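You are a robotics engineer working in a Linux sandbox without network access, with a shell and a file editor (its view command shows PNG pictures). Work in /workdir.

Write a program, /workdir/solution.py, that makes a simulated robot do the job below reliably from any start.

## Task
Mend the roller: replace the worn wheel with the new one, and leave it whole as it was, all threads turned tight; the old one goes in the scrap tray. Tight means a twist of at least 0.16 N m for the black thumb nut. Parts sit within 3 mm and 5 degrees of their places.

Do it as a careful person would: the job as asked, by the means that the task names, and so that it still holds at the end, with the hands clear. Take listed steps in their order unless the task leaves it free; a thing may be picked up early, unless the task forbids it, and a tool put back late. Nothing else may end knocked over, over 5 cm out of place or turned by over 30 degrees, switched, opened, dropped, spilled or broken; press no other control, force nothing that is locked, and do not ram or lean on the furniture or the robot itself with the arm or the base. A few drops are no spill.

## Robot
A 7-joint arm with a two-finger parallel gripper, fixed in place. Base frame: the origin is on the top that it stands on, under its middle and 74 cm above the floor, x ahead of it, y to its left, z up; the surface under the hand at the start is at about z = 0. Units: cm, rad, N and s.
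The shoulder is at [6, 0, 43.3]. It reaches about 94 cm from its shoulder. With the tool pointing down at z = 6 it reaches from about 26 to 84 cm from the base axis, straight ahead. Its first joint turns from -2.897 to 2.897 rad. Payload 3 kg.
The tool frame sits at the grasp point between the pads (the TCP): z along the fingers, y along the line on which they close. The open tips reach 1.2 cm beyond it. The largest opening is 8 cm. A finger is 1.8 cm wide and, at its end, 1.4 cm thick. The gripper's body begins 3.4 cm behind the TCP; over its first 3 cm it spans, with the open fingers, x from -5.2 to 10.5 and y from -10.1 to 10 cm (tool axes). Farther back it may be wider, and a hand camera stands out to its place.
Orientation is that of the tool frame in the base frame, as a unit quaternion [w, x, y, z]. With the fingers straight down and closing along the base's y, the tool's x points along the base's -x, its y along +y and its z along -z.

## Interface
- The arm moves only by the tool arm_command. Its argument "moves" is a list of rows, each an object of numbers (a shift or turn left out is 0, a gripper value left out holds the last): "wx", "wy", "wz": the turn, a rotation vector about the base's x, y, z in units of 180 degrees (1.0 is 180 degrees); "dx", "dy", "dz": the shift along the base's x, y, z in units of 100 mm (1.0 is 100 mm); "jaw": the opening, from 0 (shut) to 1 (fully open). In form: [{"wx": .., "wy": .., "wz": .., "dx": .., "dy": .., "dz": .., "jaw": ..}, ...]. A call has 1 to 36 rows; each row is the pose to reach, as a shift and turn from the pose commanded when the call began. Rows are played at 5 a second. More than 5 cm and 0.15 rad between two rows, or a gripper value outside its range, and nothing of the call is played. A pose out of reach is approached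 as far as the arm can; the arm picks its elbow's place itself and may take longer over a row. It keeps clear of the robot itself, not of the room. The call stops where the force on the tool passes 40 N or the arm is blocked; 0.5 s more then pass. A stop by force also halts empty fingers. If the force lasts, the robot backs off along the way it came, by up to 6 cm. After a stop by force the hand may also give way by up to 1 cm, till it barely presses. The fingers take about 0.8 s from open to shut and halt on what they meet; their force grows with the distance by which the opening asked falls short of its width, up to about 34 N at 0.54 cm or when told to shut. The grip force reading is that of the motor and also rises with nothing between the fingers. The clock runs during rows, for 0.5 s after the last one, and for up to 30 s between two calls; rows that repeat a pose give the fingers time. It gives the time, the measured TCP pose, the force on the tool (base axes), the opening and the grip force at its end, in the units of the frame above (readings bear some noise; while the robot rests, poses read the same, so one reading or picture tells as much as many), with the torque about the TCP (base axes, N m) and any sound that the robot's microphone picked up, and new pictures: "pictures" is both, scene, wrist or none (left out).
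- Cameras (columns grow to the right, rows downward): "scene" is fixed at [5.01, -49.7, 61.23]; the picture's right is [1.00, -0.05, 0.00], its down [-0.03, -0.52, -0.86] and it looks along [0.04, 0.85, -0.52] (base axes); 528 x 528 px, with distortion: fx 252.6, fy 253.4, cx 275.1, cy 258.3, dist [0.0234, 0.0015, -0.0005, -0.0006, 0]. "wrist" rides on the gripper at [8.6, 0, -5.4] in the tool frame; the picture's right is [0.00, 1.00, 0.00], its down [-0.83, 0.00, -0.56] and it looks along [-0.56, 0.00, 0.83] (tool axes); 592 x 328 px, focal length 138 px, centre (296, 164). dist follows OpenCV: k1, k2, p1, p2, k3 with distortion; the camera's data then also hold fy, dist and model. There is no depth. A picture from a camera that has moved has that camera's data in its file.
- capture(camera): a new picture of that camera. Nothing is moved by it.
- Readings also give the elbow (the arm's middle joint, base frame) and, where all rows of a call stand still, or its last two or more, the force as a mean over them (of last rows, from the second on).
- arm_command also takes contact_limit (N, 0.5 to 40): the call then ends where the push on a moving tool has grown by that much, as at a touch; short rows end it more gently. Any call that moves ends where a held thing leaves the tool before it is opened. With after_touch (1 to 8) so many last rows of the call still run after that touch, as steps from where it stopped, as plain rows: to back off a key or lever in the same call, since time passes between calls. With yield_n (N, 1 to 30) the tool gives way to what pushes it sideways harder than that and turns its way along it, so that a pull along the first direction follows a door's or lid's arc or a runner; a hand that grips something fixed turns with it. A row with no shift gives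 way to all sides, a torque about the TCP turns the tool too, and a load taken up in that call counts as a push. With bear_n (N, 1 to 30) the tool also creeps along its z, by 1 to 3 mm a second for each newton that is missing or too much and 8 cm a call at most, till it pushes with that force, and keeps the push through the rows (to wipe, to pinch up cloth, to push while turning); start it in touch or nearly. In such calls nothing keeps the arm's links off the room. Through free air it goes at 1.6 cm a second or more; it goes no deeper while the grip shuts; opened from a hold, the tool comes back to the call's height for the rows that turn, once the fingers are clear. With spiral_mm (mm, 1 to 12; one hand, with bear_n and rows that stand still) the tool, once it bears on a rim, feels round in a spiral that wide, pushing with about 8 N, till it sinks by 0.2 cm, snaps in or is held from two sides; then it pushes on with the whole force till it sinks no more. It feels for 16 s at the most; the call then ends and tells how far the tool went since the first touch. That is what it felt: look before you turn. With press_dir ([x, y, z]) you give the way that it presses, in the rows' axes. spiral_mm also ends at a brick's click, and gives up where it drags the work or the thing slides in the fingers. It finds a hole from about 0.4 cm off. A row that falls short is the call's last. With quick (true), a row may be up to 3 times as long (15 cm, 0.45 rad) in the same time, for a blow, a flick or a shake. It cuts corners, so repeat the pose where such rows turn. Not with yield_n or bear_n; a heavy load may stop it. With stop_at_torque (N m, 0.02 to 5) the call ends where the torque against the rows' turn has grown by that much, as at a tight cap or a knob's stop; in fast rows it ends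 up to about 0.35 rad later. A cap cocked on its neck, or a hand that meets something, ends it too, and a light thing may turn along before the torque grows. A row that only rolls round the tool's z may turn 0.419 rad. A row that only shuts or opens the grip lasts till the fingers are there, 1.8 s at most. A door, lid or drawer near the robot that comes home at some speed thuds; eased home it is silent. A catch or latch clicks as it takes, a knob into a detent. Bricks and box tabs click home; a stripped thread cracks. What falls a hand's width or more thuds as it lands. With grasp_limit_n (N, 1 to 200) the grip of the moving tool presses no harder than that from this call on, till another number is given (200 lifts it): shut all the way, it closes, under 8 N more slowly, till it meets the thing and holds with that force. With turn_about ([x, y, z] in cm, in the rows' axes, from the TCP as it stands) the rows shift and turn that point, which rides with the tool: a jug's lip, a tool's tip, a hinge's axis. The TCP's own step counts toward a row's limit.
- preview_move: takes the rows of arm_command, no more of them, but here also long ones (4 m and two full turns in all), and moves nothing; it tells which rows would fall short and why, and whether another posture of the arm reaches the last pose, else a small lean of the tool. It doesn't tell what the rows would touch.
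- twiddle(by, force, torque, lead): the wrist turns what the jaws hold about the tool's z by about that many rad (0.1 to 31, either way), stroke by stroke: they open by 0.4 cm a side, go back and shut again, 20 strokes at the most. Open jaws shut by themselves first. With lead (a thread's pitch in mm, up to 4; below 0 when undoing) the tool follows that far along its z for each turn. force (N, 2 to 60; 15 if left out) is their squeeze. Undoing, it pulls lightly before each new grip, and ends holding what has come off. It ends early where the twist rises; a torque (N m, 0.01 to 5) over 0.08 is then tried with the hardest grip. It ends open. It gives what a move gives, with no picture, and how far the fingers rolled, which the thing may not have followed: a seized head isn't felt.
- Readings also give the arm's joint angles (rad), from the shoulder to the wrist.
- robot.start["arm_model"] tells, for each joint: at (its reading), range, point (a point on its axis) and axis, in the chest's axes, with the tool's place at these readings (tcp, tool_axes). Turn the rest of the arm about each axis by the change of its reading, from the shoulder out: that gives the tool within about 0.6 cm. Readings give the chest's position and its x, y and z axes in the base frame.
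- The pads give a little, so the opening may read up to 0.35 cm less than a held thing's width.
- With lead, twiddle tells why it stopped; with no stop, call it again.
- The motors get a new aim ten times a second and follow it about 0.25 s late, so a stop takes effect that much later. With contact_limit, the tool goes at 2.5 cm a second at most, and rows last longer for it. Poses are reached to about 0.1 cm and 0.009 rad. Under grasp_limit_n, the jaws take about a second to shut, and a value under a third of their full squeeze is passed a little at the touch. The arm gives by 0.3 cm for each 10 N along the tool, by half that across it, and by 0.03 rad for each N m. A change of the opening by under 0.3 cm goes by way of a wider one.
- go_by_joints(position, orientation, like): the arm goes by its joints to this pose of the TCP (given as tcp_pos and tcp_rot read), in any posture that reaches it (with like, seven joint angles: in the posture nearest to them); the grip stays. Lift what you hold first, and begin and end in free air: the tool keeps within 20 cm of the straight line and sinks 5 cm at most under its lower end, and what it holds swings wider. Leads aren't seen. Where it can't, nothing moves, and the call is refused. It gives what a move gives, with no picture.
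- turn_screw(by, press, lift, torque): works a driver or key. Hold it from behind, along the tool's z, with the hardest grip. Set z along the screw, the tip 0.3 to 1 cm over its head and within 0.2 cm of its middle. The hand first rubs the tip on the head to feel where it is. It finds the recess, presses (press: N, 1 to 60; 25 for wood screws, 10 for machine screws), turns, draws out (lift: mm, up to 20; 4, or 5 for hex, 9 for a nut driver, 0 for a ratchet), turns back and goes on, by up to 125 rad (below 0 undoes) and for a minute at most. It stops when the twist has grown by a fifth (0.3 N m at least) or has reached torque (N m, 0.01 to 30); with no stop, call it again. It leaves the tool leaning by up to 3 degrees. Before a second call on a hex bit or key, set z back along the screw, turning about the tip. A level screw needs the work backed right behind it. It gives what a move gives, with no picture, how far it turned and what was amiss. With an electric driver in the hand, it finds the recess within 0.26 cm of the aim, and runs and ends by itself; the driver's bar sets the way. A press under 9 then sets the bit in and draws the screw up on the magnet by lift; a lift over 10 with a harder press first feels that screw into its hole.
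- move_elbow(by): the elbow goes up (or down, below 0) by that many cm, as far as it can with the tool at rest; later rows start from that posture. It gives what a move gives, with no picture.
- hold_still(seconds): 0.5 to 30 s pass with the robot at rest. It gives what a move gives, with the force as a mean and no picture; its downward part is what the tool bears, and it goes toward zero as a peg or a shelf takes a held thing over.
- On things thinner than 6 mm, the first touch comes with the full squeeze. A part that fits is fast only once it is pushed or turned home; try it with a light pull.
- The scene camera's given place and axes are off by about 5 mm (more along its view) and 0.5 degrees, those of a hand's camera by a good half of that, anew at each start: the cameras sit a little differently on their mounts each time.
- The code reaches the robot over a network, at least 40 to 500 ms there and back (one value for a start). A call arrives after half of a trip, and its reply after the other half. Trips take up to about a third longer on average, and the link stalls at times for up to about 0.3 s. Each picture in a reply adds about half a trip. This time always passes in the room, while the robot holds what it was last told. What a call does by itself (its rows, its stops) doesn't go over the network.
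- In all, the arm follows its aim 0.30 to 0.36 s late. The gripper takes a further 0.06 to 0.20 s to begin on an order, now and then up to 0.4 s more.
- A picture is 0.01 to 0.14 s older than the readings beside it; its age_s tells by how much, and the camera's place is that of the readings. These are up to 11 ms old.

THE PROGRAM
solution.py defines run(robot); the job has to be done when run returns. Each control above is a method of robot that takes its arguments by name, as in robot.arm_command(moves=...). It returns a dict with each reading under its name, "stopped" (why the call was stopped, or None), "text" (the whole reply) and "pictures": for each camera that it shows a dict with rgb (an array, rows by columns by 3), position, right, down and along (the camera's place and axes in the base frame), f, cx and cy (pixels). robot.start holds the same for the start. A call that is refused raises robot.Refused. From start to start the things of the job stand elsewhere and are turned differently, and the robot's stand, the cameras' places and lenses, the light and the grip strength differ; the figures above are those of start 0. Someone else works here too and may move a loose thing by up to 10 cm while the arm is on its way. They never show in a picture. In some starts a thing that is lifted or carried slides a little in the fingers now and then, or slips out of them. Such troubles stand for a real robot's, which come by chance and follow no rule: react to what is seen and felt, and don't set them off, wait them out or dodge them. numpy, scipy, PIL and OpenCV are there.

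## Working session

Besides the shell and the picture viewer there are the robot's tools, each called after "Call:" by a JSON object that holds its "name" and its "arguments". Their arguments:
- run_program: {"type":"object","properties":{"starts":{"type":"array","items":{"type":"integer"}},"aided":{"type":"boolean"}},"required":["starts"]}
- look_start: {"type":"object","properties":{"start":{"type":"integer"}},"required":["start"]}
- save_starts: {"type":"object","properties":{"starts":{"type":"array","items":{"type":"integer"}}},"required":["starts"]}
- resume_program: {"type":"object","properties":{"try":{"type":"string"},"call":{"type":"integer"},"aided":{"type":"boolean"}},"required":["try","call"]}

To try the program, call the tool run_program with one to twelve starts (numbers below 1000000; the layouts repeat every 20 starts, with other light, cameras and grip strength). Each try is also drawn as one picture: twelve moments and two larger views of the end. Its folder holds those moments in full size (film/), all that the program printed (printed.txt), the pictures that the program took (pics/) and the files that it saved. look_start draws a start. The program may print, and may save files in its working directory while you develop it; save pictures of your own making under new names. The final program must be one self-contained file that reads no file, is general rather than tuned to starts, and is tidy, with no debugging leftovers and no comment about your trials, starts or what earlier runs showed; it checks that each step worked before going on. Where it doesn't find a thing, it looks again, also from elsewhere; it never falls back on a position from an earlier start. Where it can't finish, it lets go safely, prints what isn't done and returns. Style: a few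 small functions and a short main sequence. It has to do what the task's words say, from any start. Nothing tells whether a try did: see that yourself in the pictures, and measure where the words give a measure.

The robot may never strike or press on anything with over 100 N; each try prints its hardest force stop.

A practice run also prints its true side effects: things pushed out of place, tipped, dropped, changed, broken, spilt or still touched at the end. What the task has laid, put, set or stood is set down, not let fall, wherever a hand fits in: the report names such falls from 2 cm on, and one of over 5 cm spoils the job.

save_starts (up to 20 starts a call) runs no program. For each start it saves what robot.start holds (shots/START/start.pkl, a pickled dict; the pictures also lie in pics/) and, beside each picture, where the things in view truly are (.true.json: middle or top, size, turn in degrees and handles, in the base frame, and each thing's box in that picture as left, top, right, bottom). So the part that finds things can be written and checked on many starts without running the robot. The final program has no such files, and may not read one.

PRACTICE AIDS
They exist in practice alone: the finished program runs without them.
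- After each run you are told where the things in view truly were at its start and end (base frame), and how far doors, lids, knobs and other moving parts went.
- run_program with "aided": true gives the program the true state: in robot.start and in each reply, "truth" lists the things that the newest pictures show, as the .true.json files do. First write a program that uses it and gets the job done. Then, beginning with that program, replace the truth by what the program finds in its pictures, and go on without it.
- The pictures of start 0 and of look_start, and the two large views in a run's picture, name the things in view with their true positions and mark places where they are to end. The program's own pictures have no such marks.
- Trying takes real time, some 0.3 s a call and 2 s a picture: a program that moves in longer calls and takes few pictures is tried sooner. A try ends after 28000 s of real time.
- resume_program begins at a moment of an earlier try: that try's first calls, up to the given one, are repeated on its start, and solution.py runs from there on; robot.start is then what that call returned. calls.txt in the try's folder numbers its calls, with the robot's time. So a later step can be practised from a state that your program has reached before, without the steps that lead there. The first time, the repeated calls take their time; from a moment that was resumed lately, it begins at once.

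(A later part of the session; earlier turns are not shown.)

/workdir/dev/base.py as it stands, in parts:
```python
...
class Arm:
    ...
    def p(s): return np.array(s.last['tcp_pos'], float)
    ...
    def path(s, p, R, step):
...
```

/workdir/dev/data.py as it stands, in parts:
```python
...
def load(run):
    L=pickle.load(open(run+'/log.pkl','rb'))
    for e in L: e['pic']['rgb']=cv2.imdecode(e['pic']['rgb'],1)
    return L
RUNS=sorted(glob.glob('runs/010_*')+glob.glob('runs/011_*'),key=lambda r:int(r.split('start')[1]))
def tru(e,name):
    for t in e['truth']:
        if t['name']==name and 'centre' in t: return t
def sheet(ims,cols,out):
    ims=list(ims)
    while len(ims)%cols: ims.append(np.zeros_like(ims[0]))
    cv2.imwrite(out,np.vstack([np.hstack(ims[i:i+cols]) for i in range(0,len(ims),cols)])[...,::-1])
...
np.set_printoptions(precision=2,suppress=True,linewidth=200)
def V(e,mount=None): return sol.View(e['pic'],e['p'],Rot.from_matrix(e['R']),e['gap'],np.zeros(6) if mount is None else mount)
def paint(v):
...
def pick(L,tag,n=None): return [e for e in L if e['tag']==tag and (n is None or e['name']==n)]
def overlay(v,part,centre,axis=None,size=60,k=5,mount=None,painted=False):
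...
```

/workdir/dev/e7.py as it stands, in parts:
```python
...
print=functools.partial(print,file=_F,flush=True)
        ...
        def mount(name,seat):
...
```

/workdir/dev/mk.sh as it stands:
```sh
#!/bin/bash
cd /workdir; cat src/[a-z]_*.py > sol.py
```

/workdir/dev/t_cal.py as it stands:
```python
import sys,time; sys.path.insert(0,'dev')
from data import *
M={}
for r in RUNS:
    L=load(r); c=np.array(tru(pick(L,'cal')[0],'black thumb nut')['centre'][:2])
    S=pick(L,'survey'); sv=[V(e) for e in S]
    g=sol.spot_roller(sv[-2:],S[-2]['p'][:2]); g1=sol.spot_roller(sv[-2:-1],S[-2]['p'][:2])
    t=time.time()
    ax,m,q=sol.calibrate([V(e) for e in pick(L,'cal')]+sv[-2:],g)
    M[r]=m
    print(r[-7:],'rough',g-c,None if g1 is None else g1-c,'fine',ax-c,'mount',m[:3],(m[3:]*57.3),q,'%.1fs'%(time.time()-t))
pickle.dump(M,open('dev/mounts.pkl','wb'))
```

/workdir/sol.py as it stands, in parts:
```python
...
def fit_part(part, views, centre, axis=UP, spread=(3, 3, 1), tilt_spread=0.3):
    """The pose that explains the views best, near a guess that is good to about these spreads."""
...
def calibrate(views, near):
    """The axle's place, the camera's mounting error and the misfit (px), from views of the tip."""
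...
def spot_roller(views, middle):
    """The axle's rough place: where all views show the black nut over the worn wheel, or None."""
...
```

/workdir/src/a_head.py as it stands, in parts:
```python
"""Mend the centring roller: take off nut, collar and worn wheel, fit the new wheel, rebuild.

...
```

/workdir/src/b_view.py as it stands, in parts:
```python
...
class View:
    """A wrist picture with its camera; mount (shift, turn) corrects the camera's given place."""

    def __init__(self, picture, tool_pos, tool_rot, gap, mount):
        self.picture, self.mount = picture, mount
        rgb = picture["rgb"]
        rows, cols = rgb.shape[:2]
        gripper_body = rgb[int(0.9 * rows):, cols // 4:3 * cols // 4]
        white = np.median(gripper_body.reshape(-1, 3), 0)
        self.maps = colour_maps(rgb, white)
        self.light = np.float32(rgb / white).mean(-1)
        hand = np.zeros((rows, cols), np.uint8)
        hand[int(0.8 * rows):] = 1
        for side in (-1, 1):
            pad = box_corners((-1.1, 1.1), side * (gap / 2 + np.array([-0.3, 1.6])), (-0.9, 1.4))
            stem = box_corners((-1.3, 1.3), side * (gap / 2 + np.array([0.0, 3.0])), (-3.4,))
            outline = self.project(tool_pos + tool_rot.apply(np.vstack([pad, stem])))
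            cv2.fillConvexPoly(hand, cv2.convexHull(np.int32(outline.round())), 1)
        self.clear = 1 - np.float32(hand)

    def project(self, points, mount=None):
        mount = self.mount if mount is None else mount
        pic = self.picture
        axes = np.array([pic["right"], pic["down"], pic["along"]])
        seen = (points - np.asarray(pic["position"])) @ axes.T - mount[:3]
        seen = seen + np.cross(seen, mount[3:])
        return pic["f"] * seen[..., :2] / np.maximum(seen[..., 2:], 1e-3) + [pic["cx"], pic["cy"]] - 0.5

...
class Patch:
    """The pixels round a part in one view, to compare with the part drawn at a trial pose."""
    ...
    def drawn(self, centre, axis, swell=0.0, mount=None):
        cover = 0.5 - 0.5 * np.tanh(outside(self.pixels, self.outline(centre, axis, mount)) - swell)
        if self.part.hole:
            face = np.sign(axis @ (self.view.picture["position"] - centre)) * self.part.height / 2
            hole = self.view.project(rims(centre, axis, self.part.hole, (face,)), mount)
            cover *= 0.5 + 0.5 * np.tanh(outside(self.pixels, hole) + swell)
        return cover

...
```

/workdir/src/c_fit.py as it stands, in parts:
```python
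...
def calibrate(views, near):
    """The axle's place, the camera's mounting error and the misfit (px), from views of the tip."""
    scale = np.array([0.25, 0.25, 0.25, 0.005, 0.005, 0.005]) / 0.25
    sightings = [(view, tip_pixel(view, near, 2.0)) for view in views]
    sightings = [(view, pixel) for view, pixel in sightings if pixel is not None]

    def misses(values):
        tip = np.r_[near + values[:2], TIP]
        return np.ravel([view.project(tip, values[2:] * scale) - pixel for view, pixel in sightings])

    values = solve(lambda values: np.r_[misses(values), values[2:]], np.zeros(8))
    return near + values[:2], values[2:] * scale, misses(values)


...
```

```bash
cd /workdir && cat > dev/t2.py <<'E'
import sys,time; sys.path.insert(0,'dev')
from data import *
for r in RUNS:
    L=load(r); c=np.array(tru(pick(L,'cal')[0],'black thumb nut')['centre'][:2])
    S=pick(L,'survey'); sv=[V(e) for e in S]
    g=sol.spot_roller(sv[-2:],S[-2]['p'][:2])
    ax,m,q=sol.calibrate([V(e) for e in pick(L,'cal')]+sv[-2:],g)
    a=np.arctan2(c[1],c[0]-6); err=ax-c
    rt=Rot.from_euler('z',-a).apply([*err,0])[:2]
    out=[]
    for e in L:
        if e['tag'] in('carried','over') and tru(e,e['name']):
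            out.append((e['R'].T@(tru(e,e['name'])['centre']-e['p']))[1])
    print(r[-7:],c,err,'rad/tan',rt,'inhand y',np.array(out))
print(pick(L,'cal')[0]['truth'][:3])
E
python3 dev/t2.py
```

```text
_start1 [60.7 21.3] [-0.05 -0.1 ] rad/tan [-0.08 -0.07] inhand y [ 0.02  0.   -0.05 -0.05 -0.01 -0.03  0.  ]
_start2 [64.2 24.9] [-0.17 -0.09] rad/tan [-0.19 -0.01] inhand y [-0.   -0.05 -0.02 -0.06  0.06 -0.04  0.04]
_start3 [53.6 28.4] [ 0.09 -0.1 ] rad/tan [ 0.02 -0.13] inhand y [ 0.   -0.03  0.02  0.02 -0.04 -0.04 -0.05]
_start4 [53.6 28.4] [ 0.1  -0.15] rad/tan [ 0.01 -0.18] inhand y [-0.   -0.05  0.01  0.03 -0.05  0.05  0.02]
_start5 [64.2 24.9] [ 0.13 -0.2 ] rad/tan [ 0.05 -0.23] inhand y [-0.02 -0.04 -0.01 -0.07 -0.07 -0.06 -0.03]
_start6 [50.1 10.7] [-0.13 -0.12] rad/tan [-0.15 -0.09] inhand y [ 0.07 -0.06  0.03 -0.03  0.01 -0.04 -0.02]
_start7 [67.7 21.3] [ 0.24 -0.  ] rad/tan [ 0.23 -0.08] inhand y [-0.02 -0.08  0.01 -0.09  0.03 -0.05  0.04]
_start8 [57.1 17.8] [-0.11  0.14] rad/tan [-0.06  0.17] inhand y [ 0.   -0.    0.02 -0.04  0.04 -0.   -0.02]
_start9 [67.7 28.4] [-0.01 -0.18] rad/tan [-0.08 -0.15] inhand y [-0.03 -0.02  0.06 -0.02  0.06 -0.04  0.06]
start10 [53.6 21.3] [-0.01 -0.16] rad/tan [-0.07 -0.14] inhand y [-0.04  0.   -0.05  0.02  0.04  0.04  0.02]
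start11 [ 53.  -22.8] [ 0.14 -0.01] rad/tan [0.14 0.05] inhand y [ 0.01  0.02  0.05 -0.05 -0.01  0.    0.04]
start12 [32.8 53. ] [ 0.11 -0.1 ] rad/tan [-0.04 -0.14] inhand y [-0.    0.02  0.02  0.01 -0.03 -0.   -0.04]
start13 [53.6 28.4] [-0.16 -0.11] rad/tan [-0.19 -0.01] inhand y [-0.02 -0.03  0.01 -0.01  0.   -0.04 -0.03]
start15 [ 63.  -27.8] [-0.19  0.02] rad/tan [-0.18 -0.06] inhand y [ 0.   -0.01 -0.03 -0.02 -0.03  0.04 -0.02]
start19 [53.6 28.4] [-0.11  0.21] rad/tan [0.02 0.24] inhand y [-0.04 -0.05  4.94 -0.03  0.05  0.02  0.03]
[{'name': 'new wheel', 'centre': [58.6, 30.8, 2.1], 'size': [5.2, 4.9, 2.6], 'yaw': 53.0, 'tilt': 0, 'foot_top_z': [0.8, 3.4]}, {'name': 'brass collar', 'centre': [53.6, 28.4, 10.2], 'size': [2.2, 2.1, 1.2], 'yaw': -135.0, 'tilt': 0, 'foot_top_z': [9.6, 10.8]}, {'name': 'black thumb nut', 'centre': [53.6, 28.4, 11.6], 'size': [3.0, 2.8, 1.4], 'yaw': -135.0, 'tilt': 0, 'foot_top_z': [10.9, 12.3]}]
```

```bash
cd /workdir && cat > dev/t2.py <<'E'
import sys,time; sys.path.insert(0,'dev')
from data import *
np.set_printoptions(precision=3)
for r in [RUNS[i] for i in (1,4,6,14)]:
    L=load(r); print(r)
    for e in pick(L,'survey')+pick(L,'cal')+pick(L,'near'):
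        pic=e['pic']
        print('  ',e['p'],e['R'].T@(pic['position']-e['p']), e['R'].T@pic['right'], e['R'].T@pic['along'], pic['f'],pic['cx'],pic['cy'])
print({k:v for k,v in pic.items() if k!='rgb'})
E
python3 dev/t2.py
```

```text
runs/010_start2
   [54.66 21.21 32.01] [ 8.801  0.017 -5.444] [ 0.001  1.    -0.   ] [-0.563  0.001  0.826] 138.2 296.0 164.0
   [57.   10.72 32.02] [ 8.779 -0.002 -5.435] [-0.001  1.     0.   ] [-0.562 -0.001  0.827] 138.2 296.0 164.0
   [64.14 24.97 32.02] [ 8.774  0.03  -5.454] [-0.001  1.    -0.001] [-0.561 -0.     0.828] 138.2 296.0 164.0
   [64.18 24.92 22.02] [ 8.804  0.01  -5.435] [-0.001  1.    -0.   ] [-0.562 -0.     0.828] 138.2 296.0 164.0
   [64.24 24.95 14.53] [ 8.634 -0.202 -5.445] [-0.  1. -0.] [-0.563  0.     0.827] 138.2 296.0 164.0
   [64.2  24.93 14.5 ] [ 8.787  0.018 -5.471] [-0.     1.     0.001] [-0.561 -0.     0.828] 138.2 296.0 164.0
   [64.19 24.9  14.52] [ 8.627  0.205 -5.426] [-0.     1.     0.001] [-0.563 -0.001  0.826] 138.2 296.0 164.0
   [64.22 24.91 14.52] [ 8.448  0.04  -5.444] [-0.  1. -0.] [-0.561 -0.     0.827] 138.2 296.0 164.0
   [70.79 36.26  7.12] [ 8.783  0.059 -5.45 ] [0. 1. 0.] [-0.562  0.     0.827] 138.2 296.0 164.0
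   [59.29 41.19  6.15] [ 8.79   0.058 -5.44 ] [-0.001  1.     0.001] [-0.562 -0.001  0.827] 138.2 296.0 164.0
   [53.58 35.57  5.43] [ 8.792  0.027 -5.452] [0.    1.    0.001] [-0.563 -0.001  0.827] 138.2 296.0 164.0
   [48.   29.83  5.42] [ 8.779  0.055 -5.432] [-0.001  1.    -0.   ] [-0.562 -0.     0.827] 138.2 296.0 164.0
runs/010_start5
   [54.64 21.18 31.99] [ 8.559 -0.187 -5.436] [0.002 1.    0.001] [-0.563  0.001  0.826] 138.2 296.0 164.0
   [57.12 10.64 32.1 ] [ 8.502 -0.161 -5.417] [0.001 1.    0.001] [-0.562 -0.     0.827] 138.2 296.0 164.0
   [64.14 25.07 31.98] [ 8.542 -0.226 -5.447] [ 0.001  1.    -0.001] [-0.561  0.001  0.828] 138.2 296.0 164.0
   [64.09 25.07 21.83] [ 8.538 -0.217 -5.477] [ 0.001  1.    -0.   ] [-0.561  0.001  0.828] 138.2 296.0 164.0
   [64.13 24.95 14.51] [ 8.396  0.031 -5.433] [0.003 1.    0.   ] [-0.563  0.002  0.827] 138.2 296.0 164.0
   [64.16 24.94 14.46] [ 8.58  -0.223 -5.429] [0.002 1.    0.   ] [-0.562  0.001  0.827] 138.2 296.0 164.0
   [64.21 24.9  14.46] [ 8.814 -0.058 -5.425] [0. 1. 0.] [-0.562 -0.     0.827] 138.2 296.0 164.0
   [64.18 24.87 14.53] [ 8.729  0.219 -5.449] [0.001 1.    0.   ] [-0.562  0.     0.827] 138.2 296.0 164.0
   [75.8  38.74  6.69] [ 8.56  -0.199 -5.412] [ 0.001  1.    -0.   ] [-0.563  0.001  0.827] 138.2 296.0 164.0
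   [58.97 41.    6.98] [ 8.586 -0.234 -5.446] [ 0.002  1.    -0.001] [-0.561  0.001  0.828] 138.2 296.0 164.0
   [53.5  35.39  5.27] [ 8.636 -0.182 -5.414] [0.002 1.    0.002] [-0.563 -0.     0.826] 138.2 296.0 164.0
   [53.63 29.19  5.42] [ 8.584 -0.212 -5.466] [ 0.001  1.    -0.   ] [-0.562  0.001  0.827] 138.2 296.0 164.0
   [47.82 29.86  5.39] [ 8.601 -0.207 -5.466] [ 0.  1. -0.] [-0.562  0.001  0.827] 138.2 296.0 164.0
runs/011_start7
   [57.56 18.04 31.94] [ 8.464 -0.111 -5.453] [-0.  1. -0.] [-0.563  0.     0.827] 138.2 296.0 164.0
   [60.75  7.17 31.99] [ 8.446 -0.061 -5.436] [-0.001  1.     0.001] [-0.563 -0.001  0.827] 138.2 296.0 164.0
   [67.62 21.28 31.99] [ 8.456 -0.097 -5.437] [-0.002  1.     0.   ] [-0.563 -0.001  0.826] 138.2 296.0 164.0
   [67.67 21.24 22.02] [ 8.44  -0.082 -5.447] [-0.002  1.     0.   ] [-0.563 -0.002  0.826] 138.2 296.0 164.0
   [67.71 21.27 14.53] [ 8.482  0.159 -5.436] [0. 1. 0.] [-0.561 -0.     0.828] 138.2 296.0 164.0
   [67.66 21.27 14.49] [ 8.438 -0.081 -5.437] [-0.001  1.    -0.001] [-0.563 -0.     0.826] 138.2 296.0 164.0
   [67.69 21.28 14.47] [ 8.74  -0.202 -5.402] [-0.001  1.    -0.001] [-0.564  0.     0.826] 138.2 296.0 164.0
   [67.66 21.32 14.51] [ 8.817  0.13  -5.426] [-0.002  1.    -0.   ] [-0.562 -0.001  0.827] 138.2 296.0 164.0
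   [75.2  20.82  6.76] [ 8.81   0.029 -5.492] [-0.  1. -0.] [-0.563  0.     0.826] 138.2 296.0 164.0
   [62.74 37.44  6.39] [ 8.478 -0.162 -5.425] [-0.001  1.    -0.001] [-0.563  0.     0.826] 138.2 296.0 164.0
   [57.17 31.92  5.39] [ 8.512 -0.123 -5.43 ] [-0.002  1.     0.   ] [-0.563 -0.001  0.826] 138.2 296.0 164.0
   [51.49 26.25  5.39] [ 8.475 -0.134 -5.427] [-0.002  1.    -0.002] [-0.563  0.     0.827] 138.2 296.0 164.0
runs/011_start19
   [45.49 24.01 32.17] [ 8.617  0.206 -5.417] [ 0.001  1.    -0.002] [-0.562  0.002  0.827] 138.2 296.0 164.0
   [46.49 14.32 32.06] [ 8.634  0.195 -5.415] [ 0.001  1.    -0.001] [-0.563  0.002  0.827] 138.2 296.0 164.0
   [53.72 28.42 31.9 ] [ 8.635  0.204 -5.419] [ 0.001  1.    -0.001] [-0.562  0.002  0.827] 138.2 296.0 164.0
   [53.52 28.39 21.97] [ 8.621  0.207 -5.419] [ 0.001  1.    -0.001] [-0.563  0.001  0.827] 138.2 296.0 164.0
   [53.57 28.43 14.48] [ 8.82   0.008 -5.424] [-0.     1.    -0.001] [-0.561  0.001  0.828] 138.2 296.0 164.0
   [53.62 28.45 14.52] [ 8.597  0.205 -5.458] [-0.001  1.    -0.002] [-0.561  0.001  0.828] 138.2 296.0 164.0
   [53.64 28.37 14.58] [ 8.372  0.008 -5.436] [ 0.001  1.    -0.001] [-0.564  0.002  0.826] 138.2 296.0 164.0
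   [53.55 28.4  14.5 ] [ 8.602 -0.201 -5.441] [-0.001  1.     0.003] [-0.563 -0.003  0.827] 138.2 296.0 164.0
   [59.73 31.56  6.79] [ 8.551 -0.179 -5.454] [0.    1.    0.001] [-0.561 -0.001  0.827] 138.2 296.0 164.0
   [48.75 44.84  6.45] [ 8.598  0.225 -5.426] [-0.001  1.    -0.002] [-0.563  0.001  0.827] 138.2 296.0 164.0
   [42.96 39.05  5.46] [ 8.566  0.201 -5.448] [-0.001  1.    -0.002] [-0.562  0.001  0.827] 138.2 296.0 164.0
   [37.48 33.3   5.51] [ 8.554  0.206 -5.455] [ 0.     1.    -0.001] [-0.562  0.001  0.827] 138.2 296.0 164.0
{'position': array([31.46, 27.18, 10.92]), 'right': array([-0.729,  0.685,  0.003]), 'down': array([0.566, 0.6  , 0.566]), 'along': array([ 0.386,  0.414, -0.824]), 'f': 138.2, 'cx': 296.0, 'cy': 164.0, 'age_s': 0.039}
```

```bash
cd /workdir && python3 - <<'E'
s=open('src/b_view.py').read()
s=s.replace('''"""A wrist picture with its camera; mount (shift, turn) corrects the camera's given place."""''','''"""A wrist picture. mount: the camera's place in the tool frame and the error of its axes."""''')
s=s.replace("self.picture, self.mount = picture, mount\n","self.picture, self.tool_pos, self.tool_rot, self.mount = picture, tool_pos, tool_rot, mount\n")
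s=s.replace("""        seen = (points - np.asarray(pic["position"])) @ axes.T - mount[:3]
""","""        seen = (points - self.tool_pos - self.tool_rot.apply(mount[:3])) @ axes.T
""")
open('src/b_view.py','w').write(s)
s=open('src/c_fit.py').read()
s=s.replace("view.project(tip, values[2:] * scale)","view.project(tip, view.mount + values[2:] * scale)")
s=s.replace("return near + values[:2], values[2:] * scale, misses(values)","return near + values[:2], views[0].mount + values[2:] * scale, misses(values)")
open('src/c_fit.py','w').write(s)
s=open('dev/data.py').read()
s=s.replace("np.zeros(6) if mount is None else mount","np.array([8.6,0,-5.44,0,0,0]) if mount is None else mount")
open('dev/data.py','w').write(s)
E
bash dev/mk.sh; python3 dev/t_cal.py
```

```text
_start1 rough [-0.63 -0.47] [-0.63 -0.47] fine [-0.01  0.05] mount [ 8.62 -0.11 -5.6 ] [-0.18  0.19  0.14] [ 0.08  0.02 -0.02 -0.15 -0.15  0.12  0.09 -0.    0.01 -0.01  0.1   0.11 -0.08 -0.04] 0.3s
_start2 rough [-0.4  -0.58] [-0.4  -0.58] fine [ 0.   -0.01] mount [ 8.59 -0.05 -5.91] [-0.06  0.18 -0.1 ] [ 0.01 -0.15 -0.03 -0.09  0.    0.19 -0.02 -0.11  0.03  0.09  0.11 -0.05 -0.05  0.14] 0.3s
_start3 rough [-0.32 -0.1 ] [-0.72 -0.5 ] fine [-0.01  0.02] mount [ 8.58 -0.15 -5.73] [ 0.01 -0.11 -0.32] [ 0.02 -0.1   0.1   0.05 -0.12 -0.07  0.1   0.18 -0.06 -0.09  0.09 -0.08 -0.19  0.1 ] 0.3s
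_start4 rough [-0.34  0.03] [-0.34  0.03] fine [-0.  0.] mount [ 8.44 -0.25 -5.43] [ 0.02 -0.1   0.04] [-0.01 -0.08  0.02 -0.09 -0.1  -0.04 -0.05  0.18  0.1   0.01 -0.08 -0.07  0.09  0.09] 0.3s
_start5 rough [-0.28 -0.26] [-0.28 -0.26] fine [ 0.   -0.01] mount [ 8.55 -0.13 -5.49] [-0.17 -0.   -0.13] [ 0.04  0.1  -0.02 -0.04 -0.1  -0.11  0.06  0.26  0.06 -0.14  0.13  0.03 -0.21 -0.01] 0.3s
_start6 rough [ 0.1  -0.05] [ 0.1  -0.05] fine [-0.04  0.07] mount [ 8.84 -0.12 -5.27] [ 0.06 -0.08  0.16] [ 0.25 -0.02 -0.02 -0.03  0.04  0.01 -0.15 -0.16  0.03  0.16 -0.02  0.09 -0.13 -0.07] 0.3s
_start7 rough [-0.95 -0.53] [-0.95 -0.53] fine [0.03 0.06] mount [ 8.07 -0.1  -5.17] [-0.17  0.25  0.1 ] [ 0.34  0.16 -0.12  0.26  0.13 -0.08 -0.1  -0.29 -0.06  0.02  0.02 -0.03 -0.07  0.02] 0.3s
_start8 rough [ 0.17 -0.2 ] [ 0.17 -0.2 ] fine [ 0.05 -0.  ] mount [ 8.81  0.01 -5.26] [ 0.02 -0.08  0.18] [ 0.03  0.04  0.03  0.17  0.02 -0.02  0.11 -0.09 -0.17 -0.09 -0.03  0.13 -0.01 -0.13] 0.3s
_start9 rough [-0.2  -0.49] [-0.2  -0.49] fine [ 0.06 -0.  ] mount [ 8.65 -0.07 -5.64] [-0.18  0.28 -0.05] [-0.16  0.15  0.01  0.12  0.07 -0.36 -0.06  0.13  0.02 -0.06  0.25  0.09 -0.06 -0.09] 0.3s
start10 rough [-0.06 -0.36] [-0.06 -0.36] fine [-0.    0.04] mount [ 8.95  0.08 -5.45] [ 0.06 -0.04 -0.05] [-0.07  0.04 -0.02 -0.03  0.04 -0.04 -0.01  0.11  0.06 -0.06  0.06  0.08 -0.08 -0.1 ] 0.4s
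start11 rough [-0.26 -0.32] [-0.26 -0.32] fine [-0.04 -0.01] mount [ 9.13  0.01 -5.86] [ 0.26  0.12 -0.1 ] [-0.07 -0.06 -0.16 -0.33 -0.05  0.2  -0.04  0.3   0.33 -0.11  0.09 -0.05 -0.02 -0.02] 0.3s
start12 rough [ 0.26 -0.  ] [ 0.26 -0.  ] fine [-0.01 -0.  ] mount [ 8.94 -0.01 -5.39] [-0.03 -0.07  0.19] [-0.1   0.12 -0.13 -0.24 -0.05  0.12  0.1   0.23  0.14 -0.21  0.03  0.23 -0.03 -0.24] 0.3s
start13 rough [-0.36 -0.09] [-0.36 -0.09] fine [-0.02  0.  ] mount [ 8.36  0.   -4.91] [-0.25 -0.21  0.08] [ 0.12  0.05 -0.07  0.04  0.06 -0.17 -0.1   0.1   0.1  -0.04 -0.08  0.06 -0.08  0.03] 0.3s
start15 rough [-0.54  0.12] [-0.54 -0.28] fine [0.   0.02] mount [ 8.93 -0.04 -6.07] [-0.06 -0.02 -0.08] [-0.17 -0.03  0.04 -0.02  0.09  0.11  0.07 -0.15 -0.1   0.06  0.18  0.12 -0.16 -0.07] 0.3s
start19 rough [-0.31 -0.48] [-0.31 -0.48] fine [-0.01  0.03] mount [ 8.73  0.19 -5.74] [ 0.16 -0.04  0.08] [ 0.12 -0.03 -0.17  0.04  0.09  0.16 -0.02  0.02  0.08 -0.15 -0.06  0.05 -0.04 -0.12] 0.3s
```

```bash
cd /workdir && cat > dev/t_fit.py <<'E'
import sys,time; sys.path.insert(0,'dev')
from data import *
M=pickle.load(open('dev/mounts.pkl','rb')); rng=np.random.default_rng(0)
P={'black thumb nut':sol.NUT,'brass collar':sol.COLLAR,'new wheel':sol.NEW,'worn wheel':sol.WORN}
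ims=[]
for r in RUNS:
    L=load(r)
    for i,e in enumerate(L):
        if e['tag']!='near': continue
        f=L[i-1]; n=e['name']; t=tru(e,n); t0=tru(f,n)
        if not t or not t0 or np.linalg.norm(np.subtract(t['centre'],t0['centre']))>0.2: continue
        c=np.array(t['centre']); part=P[n]
        g=np.r_[c[:2]+rng.normal(0,.3,2),part.height/2+0.3]
        vs=[V(f,M[r]),V(e,M[r])]
        t1=time.time(); p=sol.fit_part(part,vs,g); dt=time.time()-t1
        print(r[-7:],n[:9].ljust(9),'z',c[2],'tilt',t['tilt'],'| err',e['R'].T@(p.centre-c),'tilt %.1f match %.2f %.2fs'%(np.degrees(np.arccos(p.axis[2])),p.match,dt))
        ims.append(overlay(vs[1],part,p.centre,p.axis,size=70,k=2))
sheet(ims,10,'v/a.png')
E
python3 dev/t_fit.py
```

```text
_start1 new wheel z 2.1 tilt 0 | err [ 0.13 -0.01 -0.12] tilt 0.8 match 0.88 0.36s
_start1 new wheel z 1.7 tilt 10 | err [ 0.1  -0.   -0.18] tilt 10.3 match 0.86 0.41s
_start1 brass col z 0.6 tilt 0 | err [-0.1   0.05 -0.  ] tilt 4.8 match 0.85 0.14s
_start1 black thu z 0.7 tilt 0 | err [-0.06  0.07 -0.09] tilt 13.6 match 0.87 0.16s
_start2 new wheel z 2.1 tilt 0 | err [ 0.05  0.02 -0.04] tilt 0.3 match 0.87 0.37s
_start2 new wheel z 1.3 tilt 0 | err [ 0.06 -0.01 -0.04] tilt 1.0 match 0.87 0.35s
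_start2 brass col z 0.6 tilt 0 | err [-0.2   0.01  0.16] tilt 5.7 match 0.76 0.15s
_start2 black thu z 0.7 tilt 0 | err [-0.1   0.06 -0.07] tilt 15.8 match 0.87 0.18s
_start3 new wheel z 2.1 tilt 0 | err [-0.02 -0.01 -0.08] tilt 2.1 match 0.87 0.34s
_start3 new wheel z 1.3 tilt 0 | err [ 0.11  0.04 -0.13] tilt 0.8 match 0.87 0.32s
_start3 brass col z 0.6 tilt 0 | err [-0.07  0.05 -0.04] tilt 6.5 match 0.86 0.13s
_start3 black thu z 0.7 tilt 0 | err [-0.02  0.   -0.18] tilt 13.5 match 0.89 0.17s
_start4 new wheel z 1.3 tilt 0 | err [ 0.08  0.01 -0.18] tilt 1.0 match 0.87 0.46s
_start4 new wheel z 1.3 tilt 0 | err [ 0.14  0.01 -0.15] tilt 0.7 match 0.87 0.52s
_start4 brass col z 0.6 tilt 0 | err [-0.02 -0.01 -0.03] tilt 4.6 match 0.80 0.15s
_start4 black thu z 0.7 tilt 0 | err [-0.02 -0.05 -0.23] tilt 13.3 match 0.87 0.20s
_start5 new wheel z 1.8 tilt 13 | err [-0.07  0.07 -0.  ] tilt 13.2 match 0.90 0.42s
_start5 new wheel z 1.9 tilt 16 | err [ 0.01 -0.02 -0.07] tilt 15.0 match 0.86 0.35s
_start5 brass col z 0.6 tilt 0 | err [-0.11  0.    0.03] tilt 3.8 match 0.82 0.23s
_start5 black thu z 0.7 tilt 0 | err [-0.11  0.03 -0.08] tilt 14.1 match 0.88 0.22s
_start6 new wheel z 2.1 tilt 0 | err [ 0.01  0.06 -0.04] tilt 1.2 match 0.85 0.52s
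_start6 new wheel z 1.7 tilt 10 | err [ 0.08  0.02 -0.1 ] tilt 10.0 match 0.85 0.46s
_start6 brass col z 0.6 tilt 0 | err [-0.07 -0.01  0.04] tilt 2.9 match 0.84 0.22s
_start6 black thu z 0.7 tilt 0 | err [-0.04 -0.   -0.18] tilt 12.1 match 0.87 0.22s
_start7 new wheel z 1.9 tilt 15 | err [ 0.21  0.04 -0.31] tilt 16.9 match 0.82 0.65s
_start7 new wheel z 1.3 tilt 0 | err [ 0.06  0.01 -0.19] tilt 1.4 match 0.87 0.49s
_start7 brass col z 0.6 tilt 0 | err [-0.08 -0.02 -0.06] tilt 5.9 match 0.87 0.22s
_start7 black thu z 0.7 tilt 0 | err [ 0.01  0.02 -0.15] tilt 13.6 match 0.89 0.24s
_start8 new wheel z 1.3 tilt 0 | err [ 0.07  0.   -0.12] tilt 0.6 match 0.88 0.42s
_start8 new wheel z 1.3 tilt 0 | err [ 0.04 -0.05 -0.15] tilt 1.6 match 0.87 0.48s
_start8 brass col z 0.6 tilt 0 | err [-0.09 -0.01 -0.03] tilt 5.3 match 0.86 0.16s
_start8 black thu z 0.7 tilt 0 | err [-0.06 -0.05 -0.14] tilt 11.7 match 0.88 0.21s
_start9 new wheel z 2.1 tilt 0 | err [ 0.07 -0.04 -0.03] tilt 0.9 match 0.88 0.36s
_start9 new wheel z 1.3 tilt 0 | err [-0.02 -0.03 -0.03] tilt 1.2 match 0.87 0.51s
_start9 brass col z 0.6 tilt 0 | err [-0.1  -0.03  0.06] tilt 4.8 match 0.85 0.23s
_start9 black thu z 0.7 tilt 0 | err [-0.11  0.01 -0.09] tilt 14.1 match 0.88 0.28s
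start10 new wheel z 1.9 tilt 15 | err [-0.05  0.01 -0.05] tilt 14.3 match 0.90 0.40s
start10 new wheel z 1.3 tilt 0 | err [ 0.04 -0.02 -0.1 ] tilt 1.6 match 0.86 0.71s
start10 brass col z 0.6 tilt 0 | err [-0.05  0.02 -0.03] tilt 7.1 match 0.85 0.25s
start10 black thu z 0.7 tilt 0 | err [-0.06 -0.03 -0.18] tilt 14.3 match 0.89 0.14s
start11 new wheel z 2.1 tilt 0 | err [-0.03  0.04 -0.12] tilt 0.2 match 0.83 0.41s
start11 new wheel z 1.3 tilt 0 | err [ 0.06 -0.   -0.09] tilt 1.2 match 0.87 0.44s
start11 brass col z 0.6 tilt 0 | err [-0.01 -0.04 -0.1 ] tilt 7.1 match 0.85 0.19s
start11 black thu z 0.7 tilt 0 | err [ 0.09  0.01 -0.3 ] tilt 15.2 match 0.88 0.22s
start12 new wheel z 2.1 tilt 0 | err [-0.03 -0.01 -0.01] tilt 0.4 match 0.88 0.58s
start12 new wheel z 1.3 tilt 0 | err [-0.01  0.05 -0.07] tilt 0.3 match 0.88 0.51s
start12 brass col z 0.6 tilt 0 | err [ 0.01 -0.01 -0.06] tilt 3.1 match 0.75 0.16s
start12 brass col z 0.6 tilt 0 | err [-0.09 -0.03 -0.05] tilt 3.5 match 0.68 0.19s
start12 black thu z 0.7 tilt 0 | err [-0.02  0.02 -0.25] tilt 15.5 match 0.86 0.27s
start13 new wheel z 1.3 tilt 0 | err [ 0.12  0.08 -0.14] tilt 1.1 match 0.86 0.66s
start13 new wheel z 1.3 tilt 0 | err [ 0.12  0.06 -0.18] tilt 0.9 match 0.87 0.54s
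start13 brass col z 0.6 tilt 0 | err [ 0.01  0.07 -0.06] tilt 4.7 match 0.86 0.19s
start13 black thu z 0.7 tilt 0 | err [ 0.01  0.07 -0.18] tilt 13.2 match 0.88 0.25s
start15 new wheel z 1.8 tilt 13 | err [ 0.18  0.06 -0.2 ] tilt 12.4 match 0.82 0.44s
start15 new wheel z 1.3 tilt 0 | err [ 0.07  0.06 -0.05] tilt 0.8 match 0.88 0.41s
start15 brass col z 0.6 tilt 0 | err [ 0.01 -0.03 -0.13] tilt 7.9 match 0.77 0.15s
start15 black thu z 0.7 tilt 0 | err [-0.    0.   -0.25] tilt 15.6 match 0.87 0.20s
start19 new wheel z 2.1 tilt 0 | err [ 0.09  0.   -0.13] tilt 2.9 match 0.82 0.47s
start19 new wheel z 1.3 tilt 0 | err [ 0.09  0.02 -0.18] tilt 1.7 match 0.87 0.51s
start19 brass col z 0.6 tilt 0 | err [-0.09  0.05 -0.03] tilt 5.8 match 0.82 0.15s
start19 black thu z 0.7 tilt 0 | err [-0.15  0.02 -0.04] tilt 13.0 match 0.89 0.21s
```

View /workdir/v/a.png

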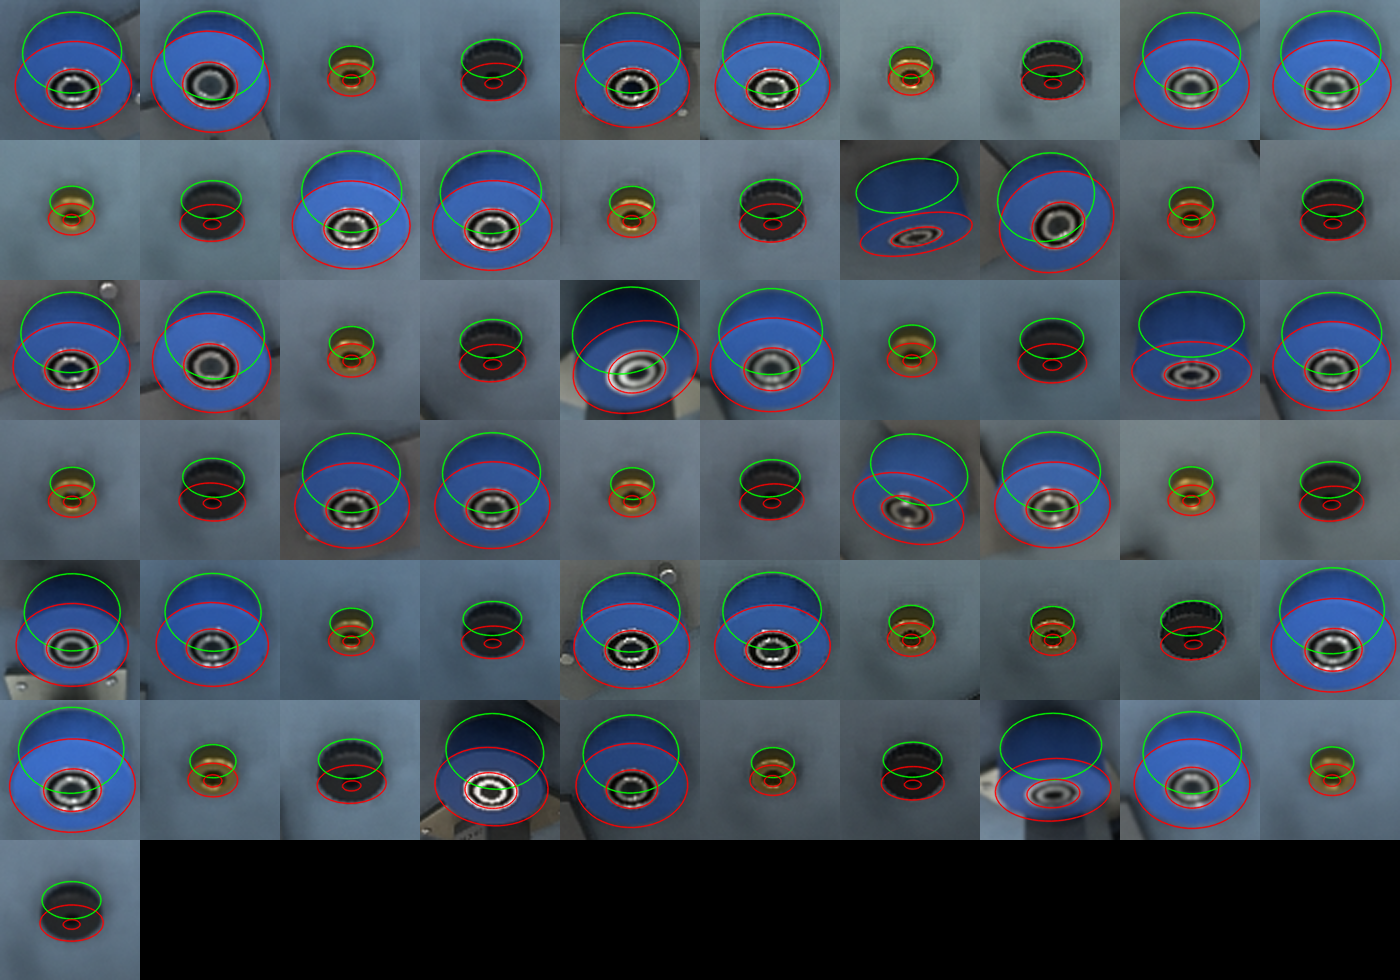

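```bash
cd /workdir && cat > dev/t3.py <<'E'
import sys,time; sys.path.insert(0,'dev')
from data import *
from scipy import optimize
M=pickle.load(open('dev/mounts.pkl','rb'))
P={'black thumb nut':sol.NUT,'brass collar':sol.COLLAR,'new wheel':sol.NEW}
for n,part in P.items():
    pats=[]
    for r in RUNS:
        L=load(r)
        for e in L:
            if e['name']==n and e['tag'] in('near','far','put'):
                t=tru(e,n)
                if t and t['tilt']==0: 
                    c=np.array(t['centre']); pats.append((sol.Patch(V(e,M[r]),part,c,sol.UP,4),c))
    def res(x):
        out=[]
        for p,c in pats:
            p.part=part._replace(radius=x[0],height=x[1],hole=x[4] if part.hole else 0)
            out.append(p.drawn(c+[0,0,x[2]],sol.UP,x[3])-p.seen)
        return np.concatenate(out)
    s=optimize.least_squares(res,[part.radius,part.height,0.01,0.01,1.2],diff_step=1e-3,x_scale=0.1)
    print(n,len(pats),s.x)
ims=[]
for r in RUNS[:5]:
    L=load(r)
    for tag,n in (('near','black thumb nut'),('carried','black thumb nut'),('over','black thumb nut'),('over','brass collar'),('over','new wheel')):
        e=pick(L,tag,n)[0]; v=V(e,M[r]); u=v.project(np.array(tru(e,n)['centre'])); x0,y0=np.int32(u-45)
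        im=np.uint8(255*(e['pic']['rgb'][y0:y0+90,x0:x0+90]/255.)**0.6)
        ims.append(cv2.resize(im,None,fx=3,fy=3,interpolation=cv2.INTER_CUBIC))
sheet(ims,5,'v/a.png')
E
python3 dev/t3.py
```

```text
black thumb nut 47 [ 1.52  0.82  0.2  -0.8   1.2 ]
brass collar 49 [ 1.06  1.03  0.1  -0.18  1.2 ]
new wheel 58 [ 2.6   2.43  0.08 -0.33  1.31]
```

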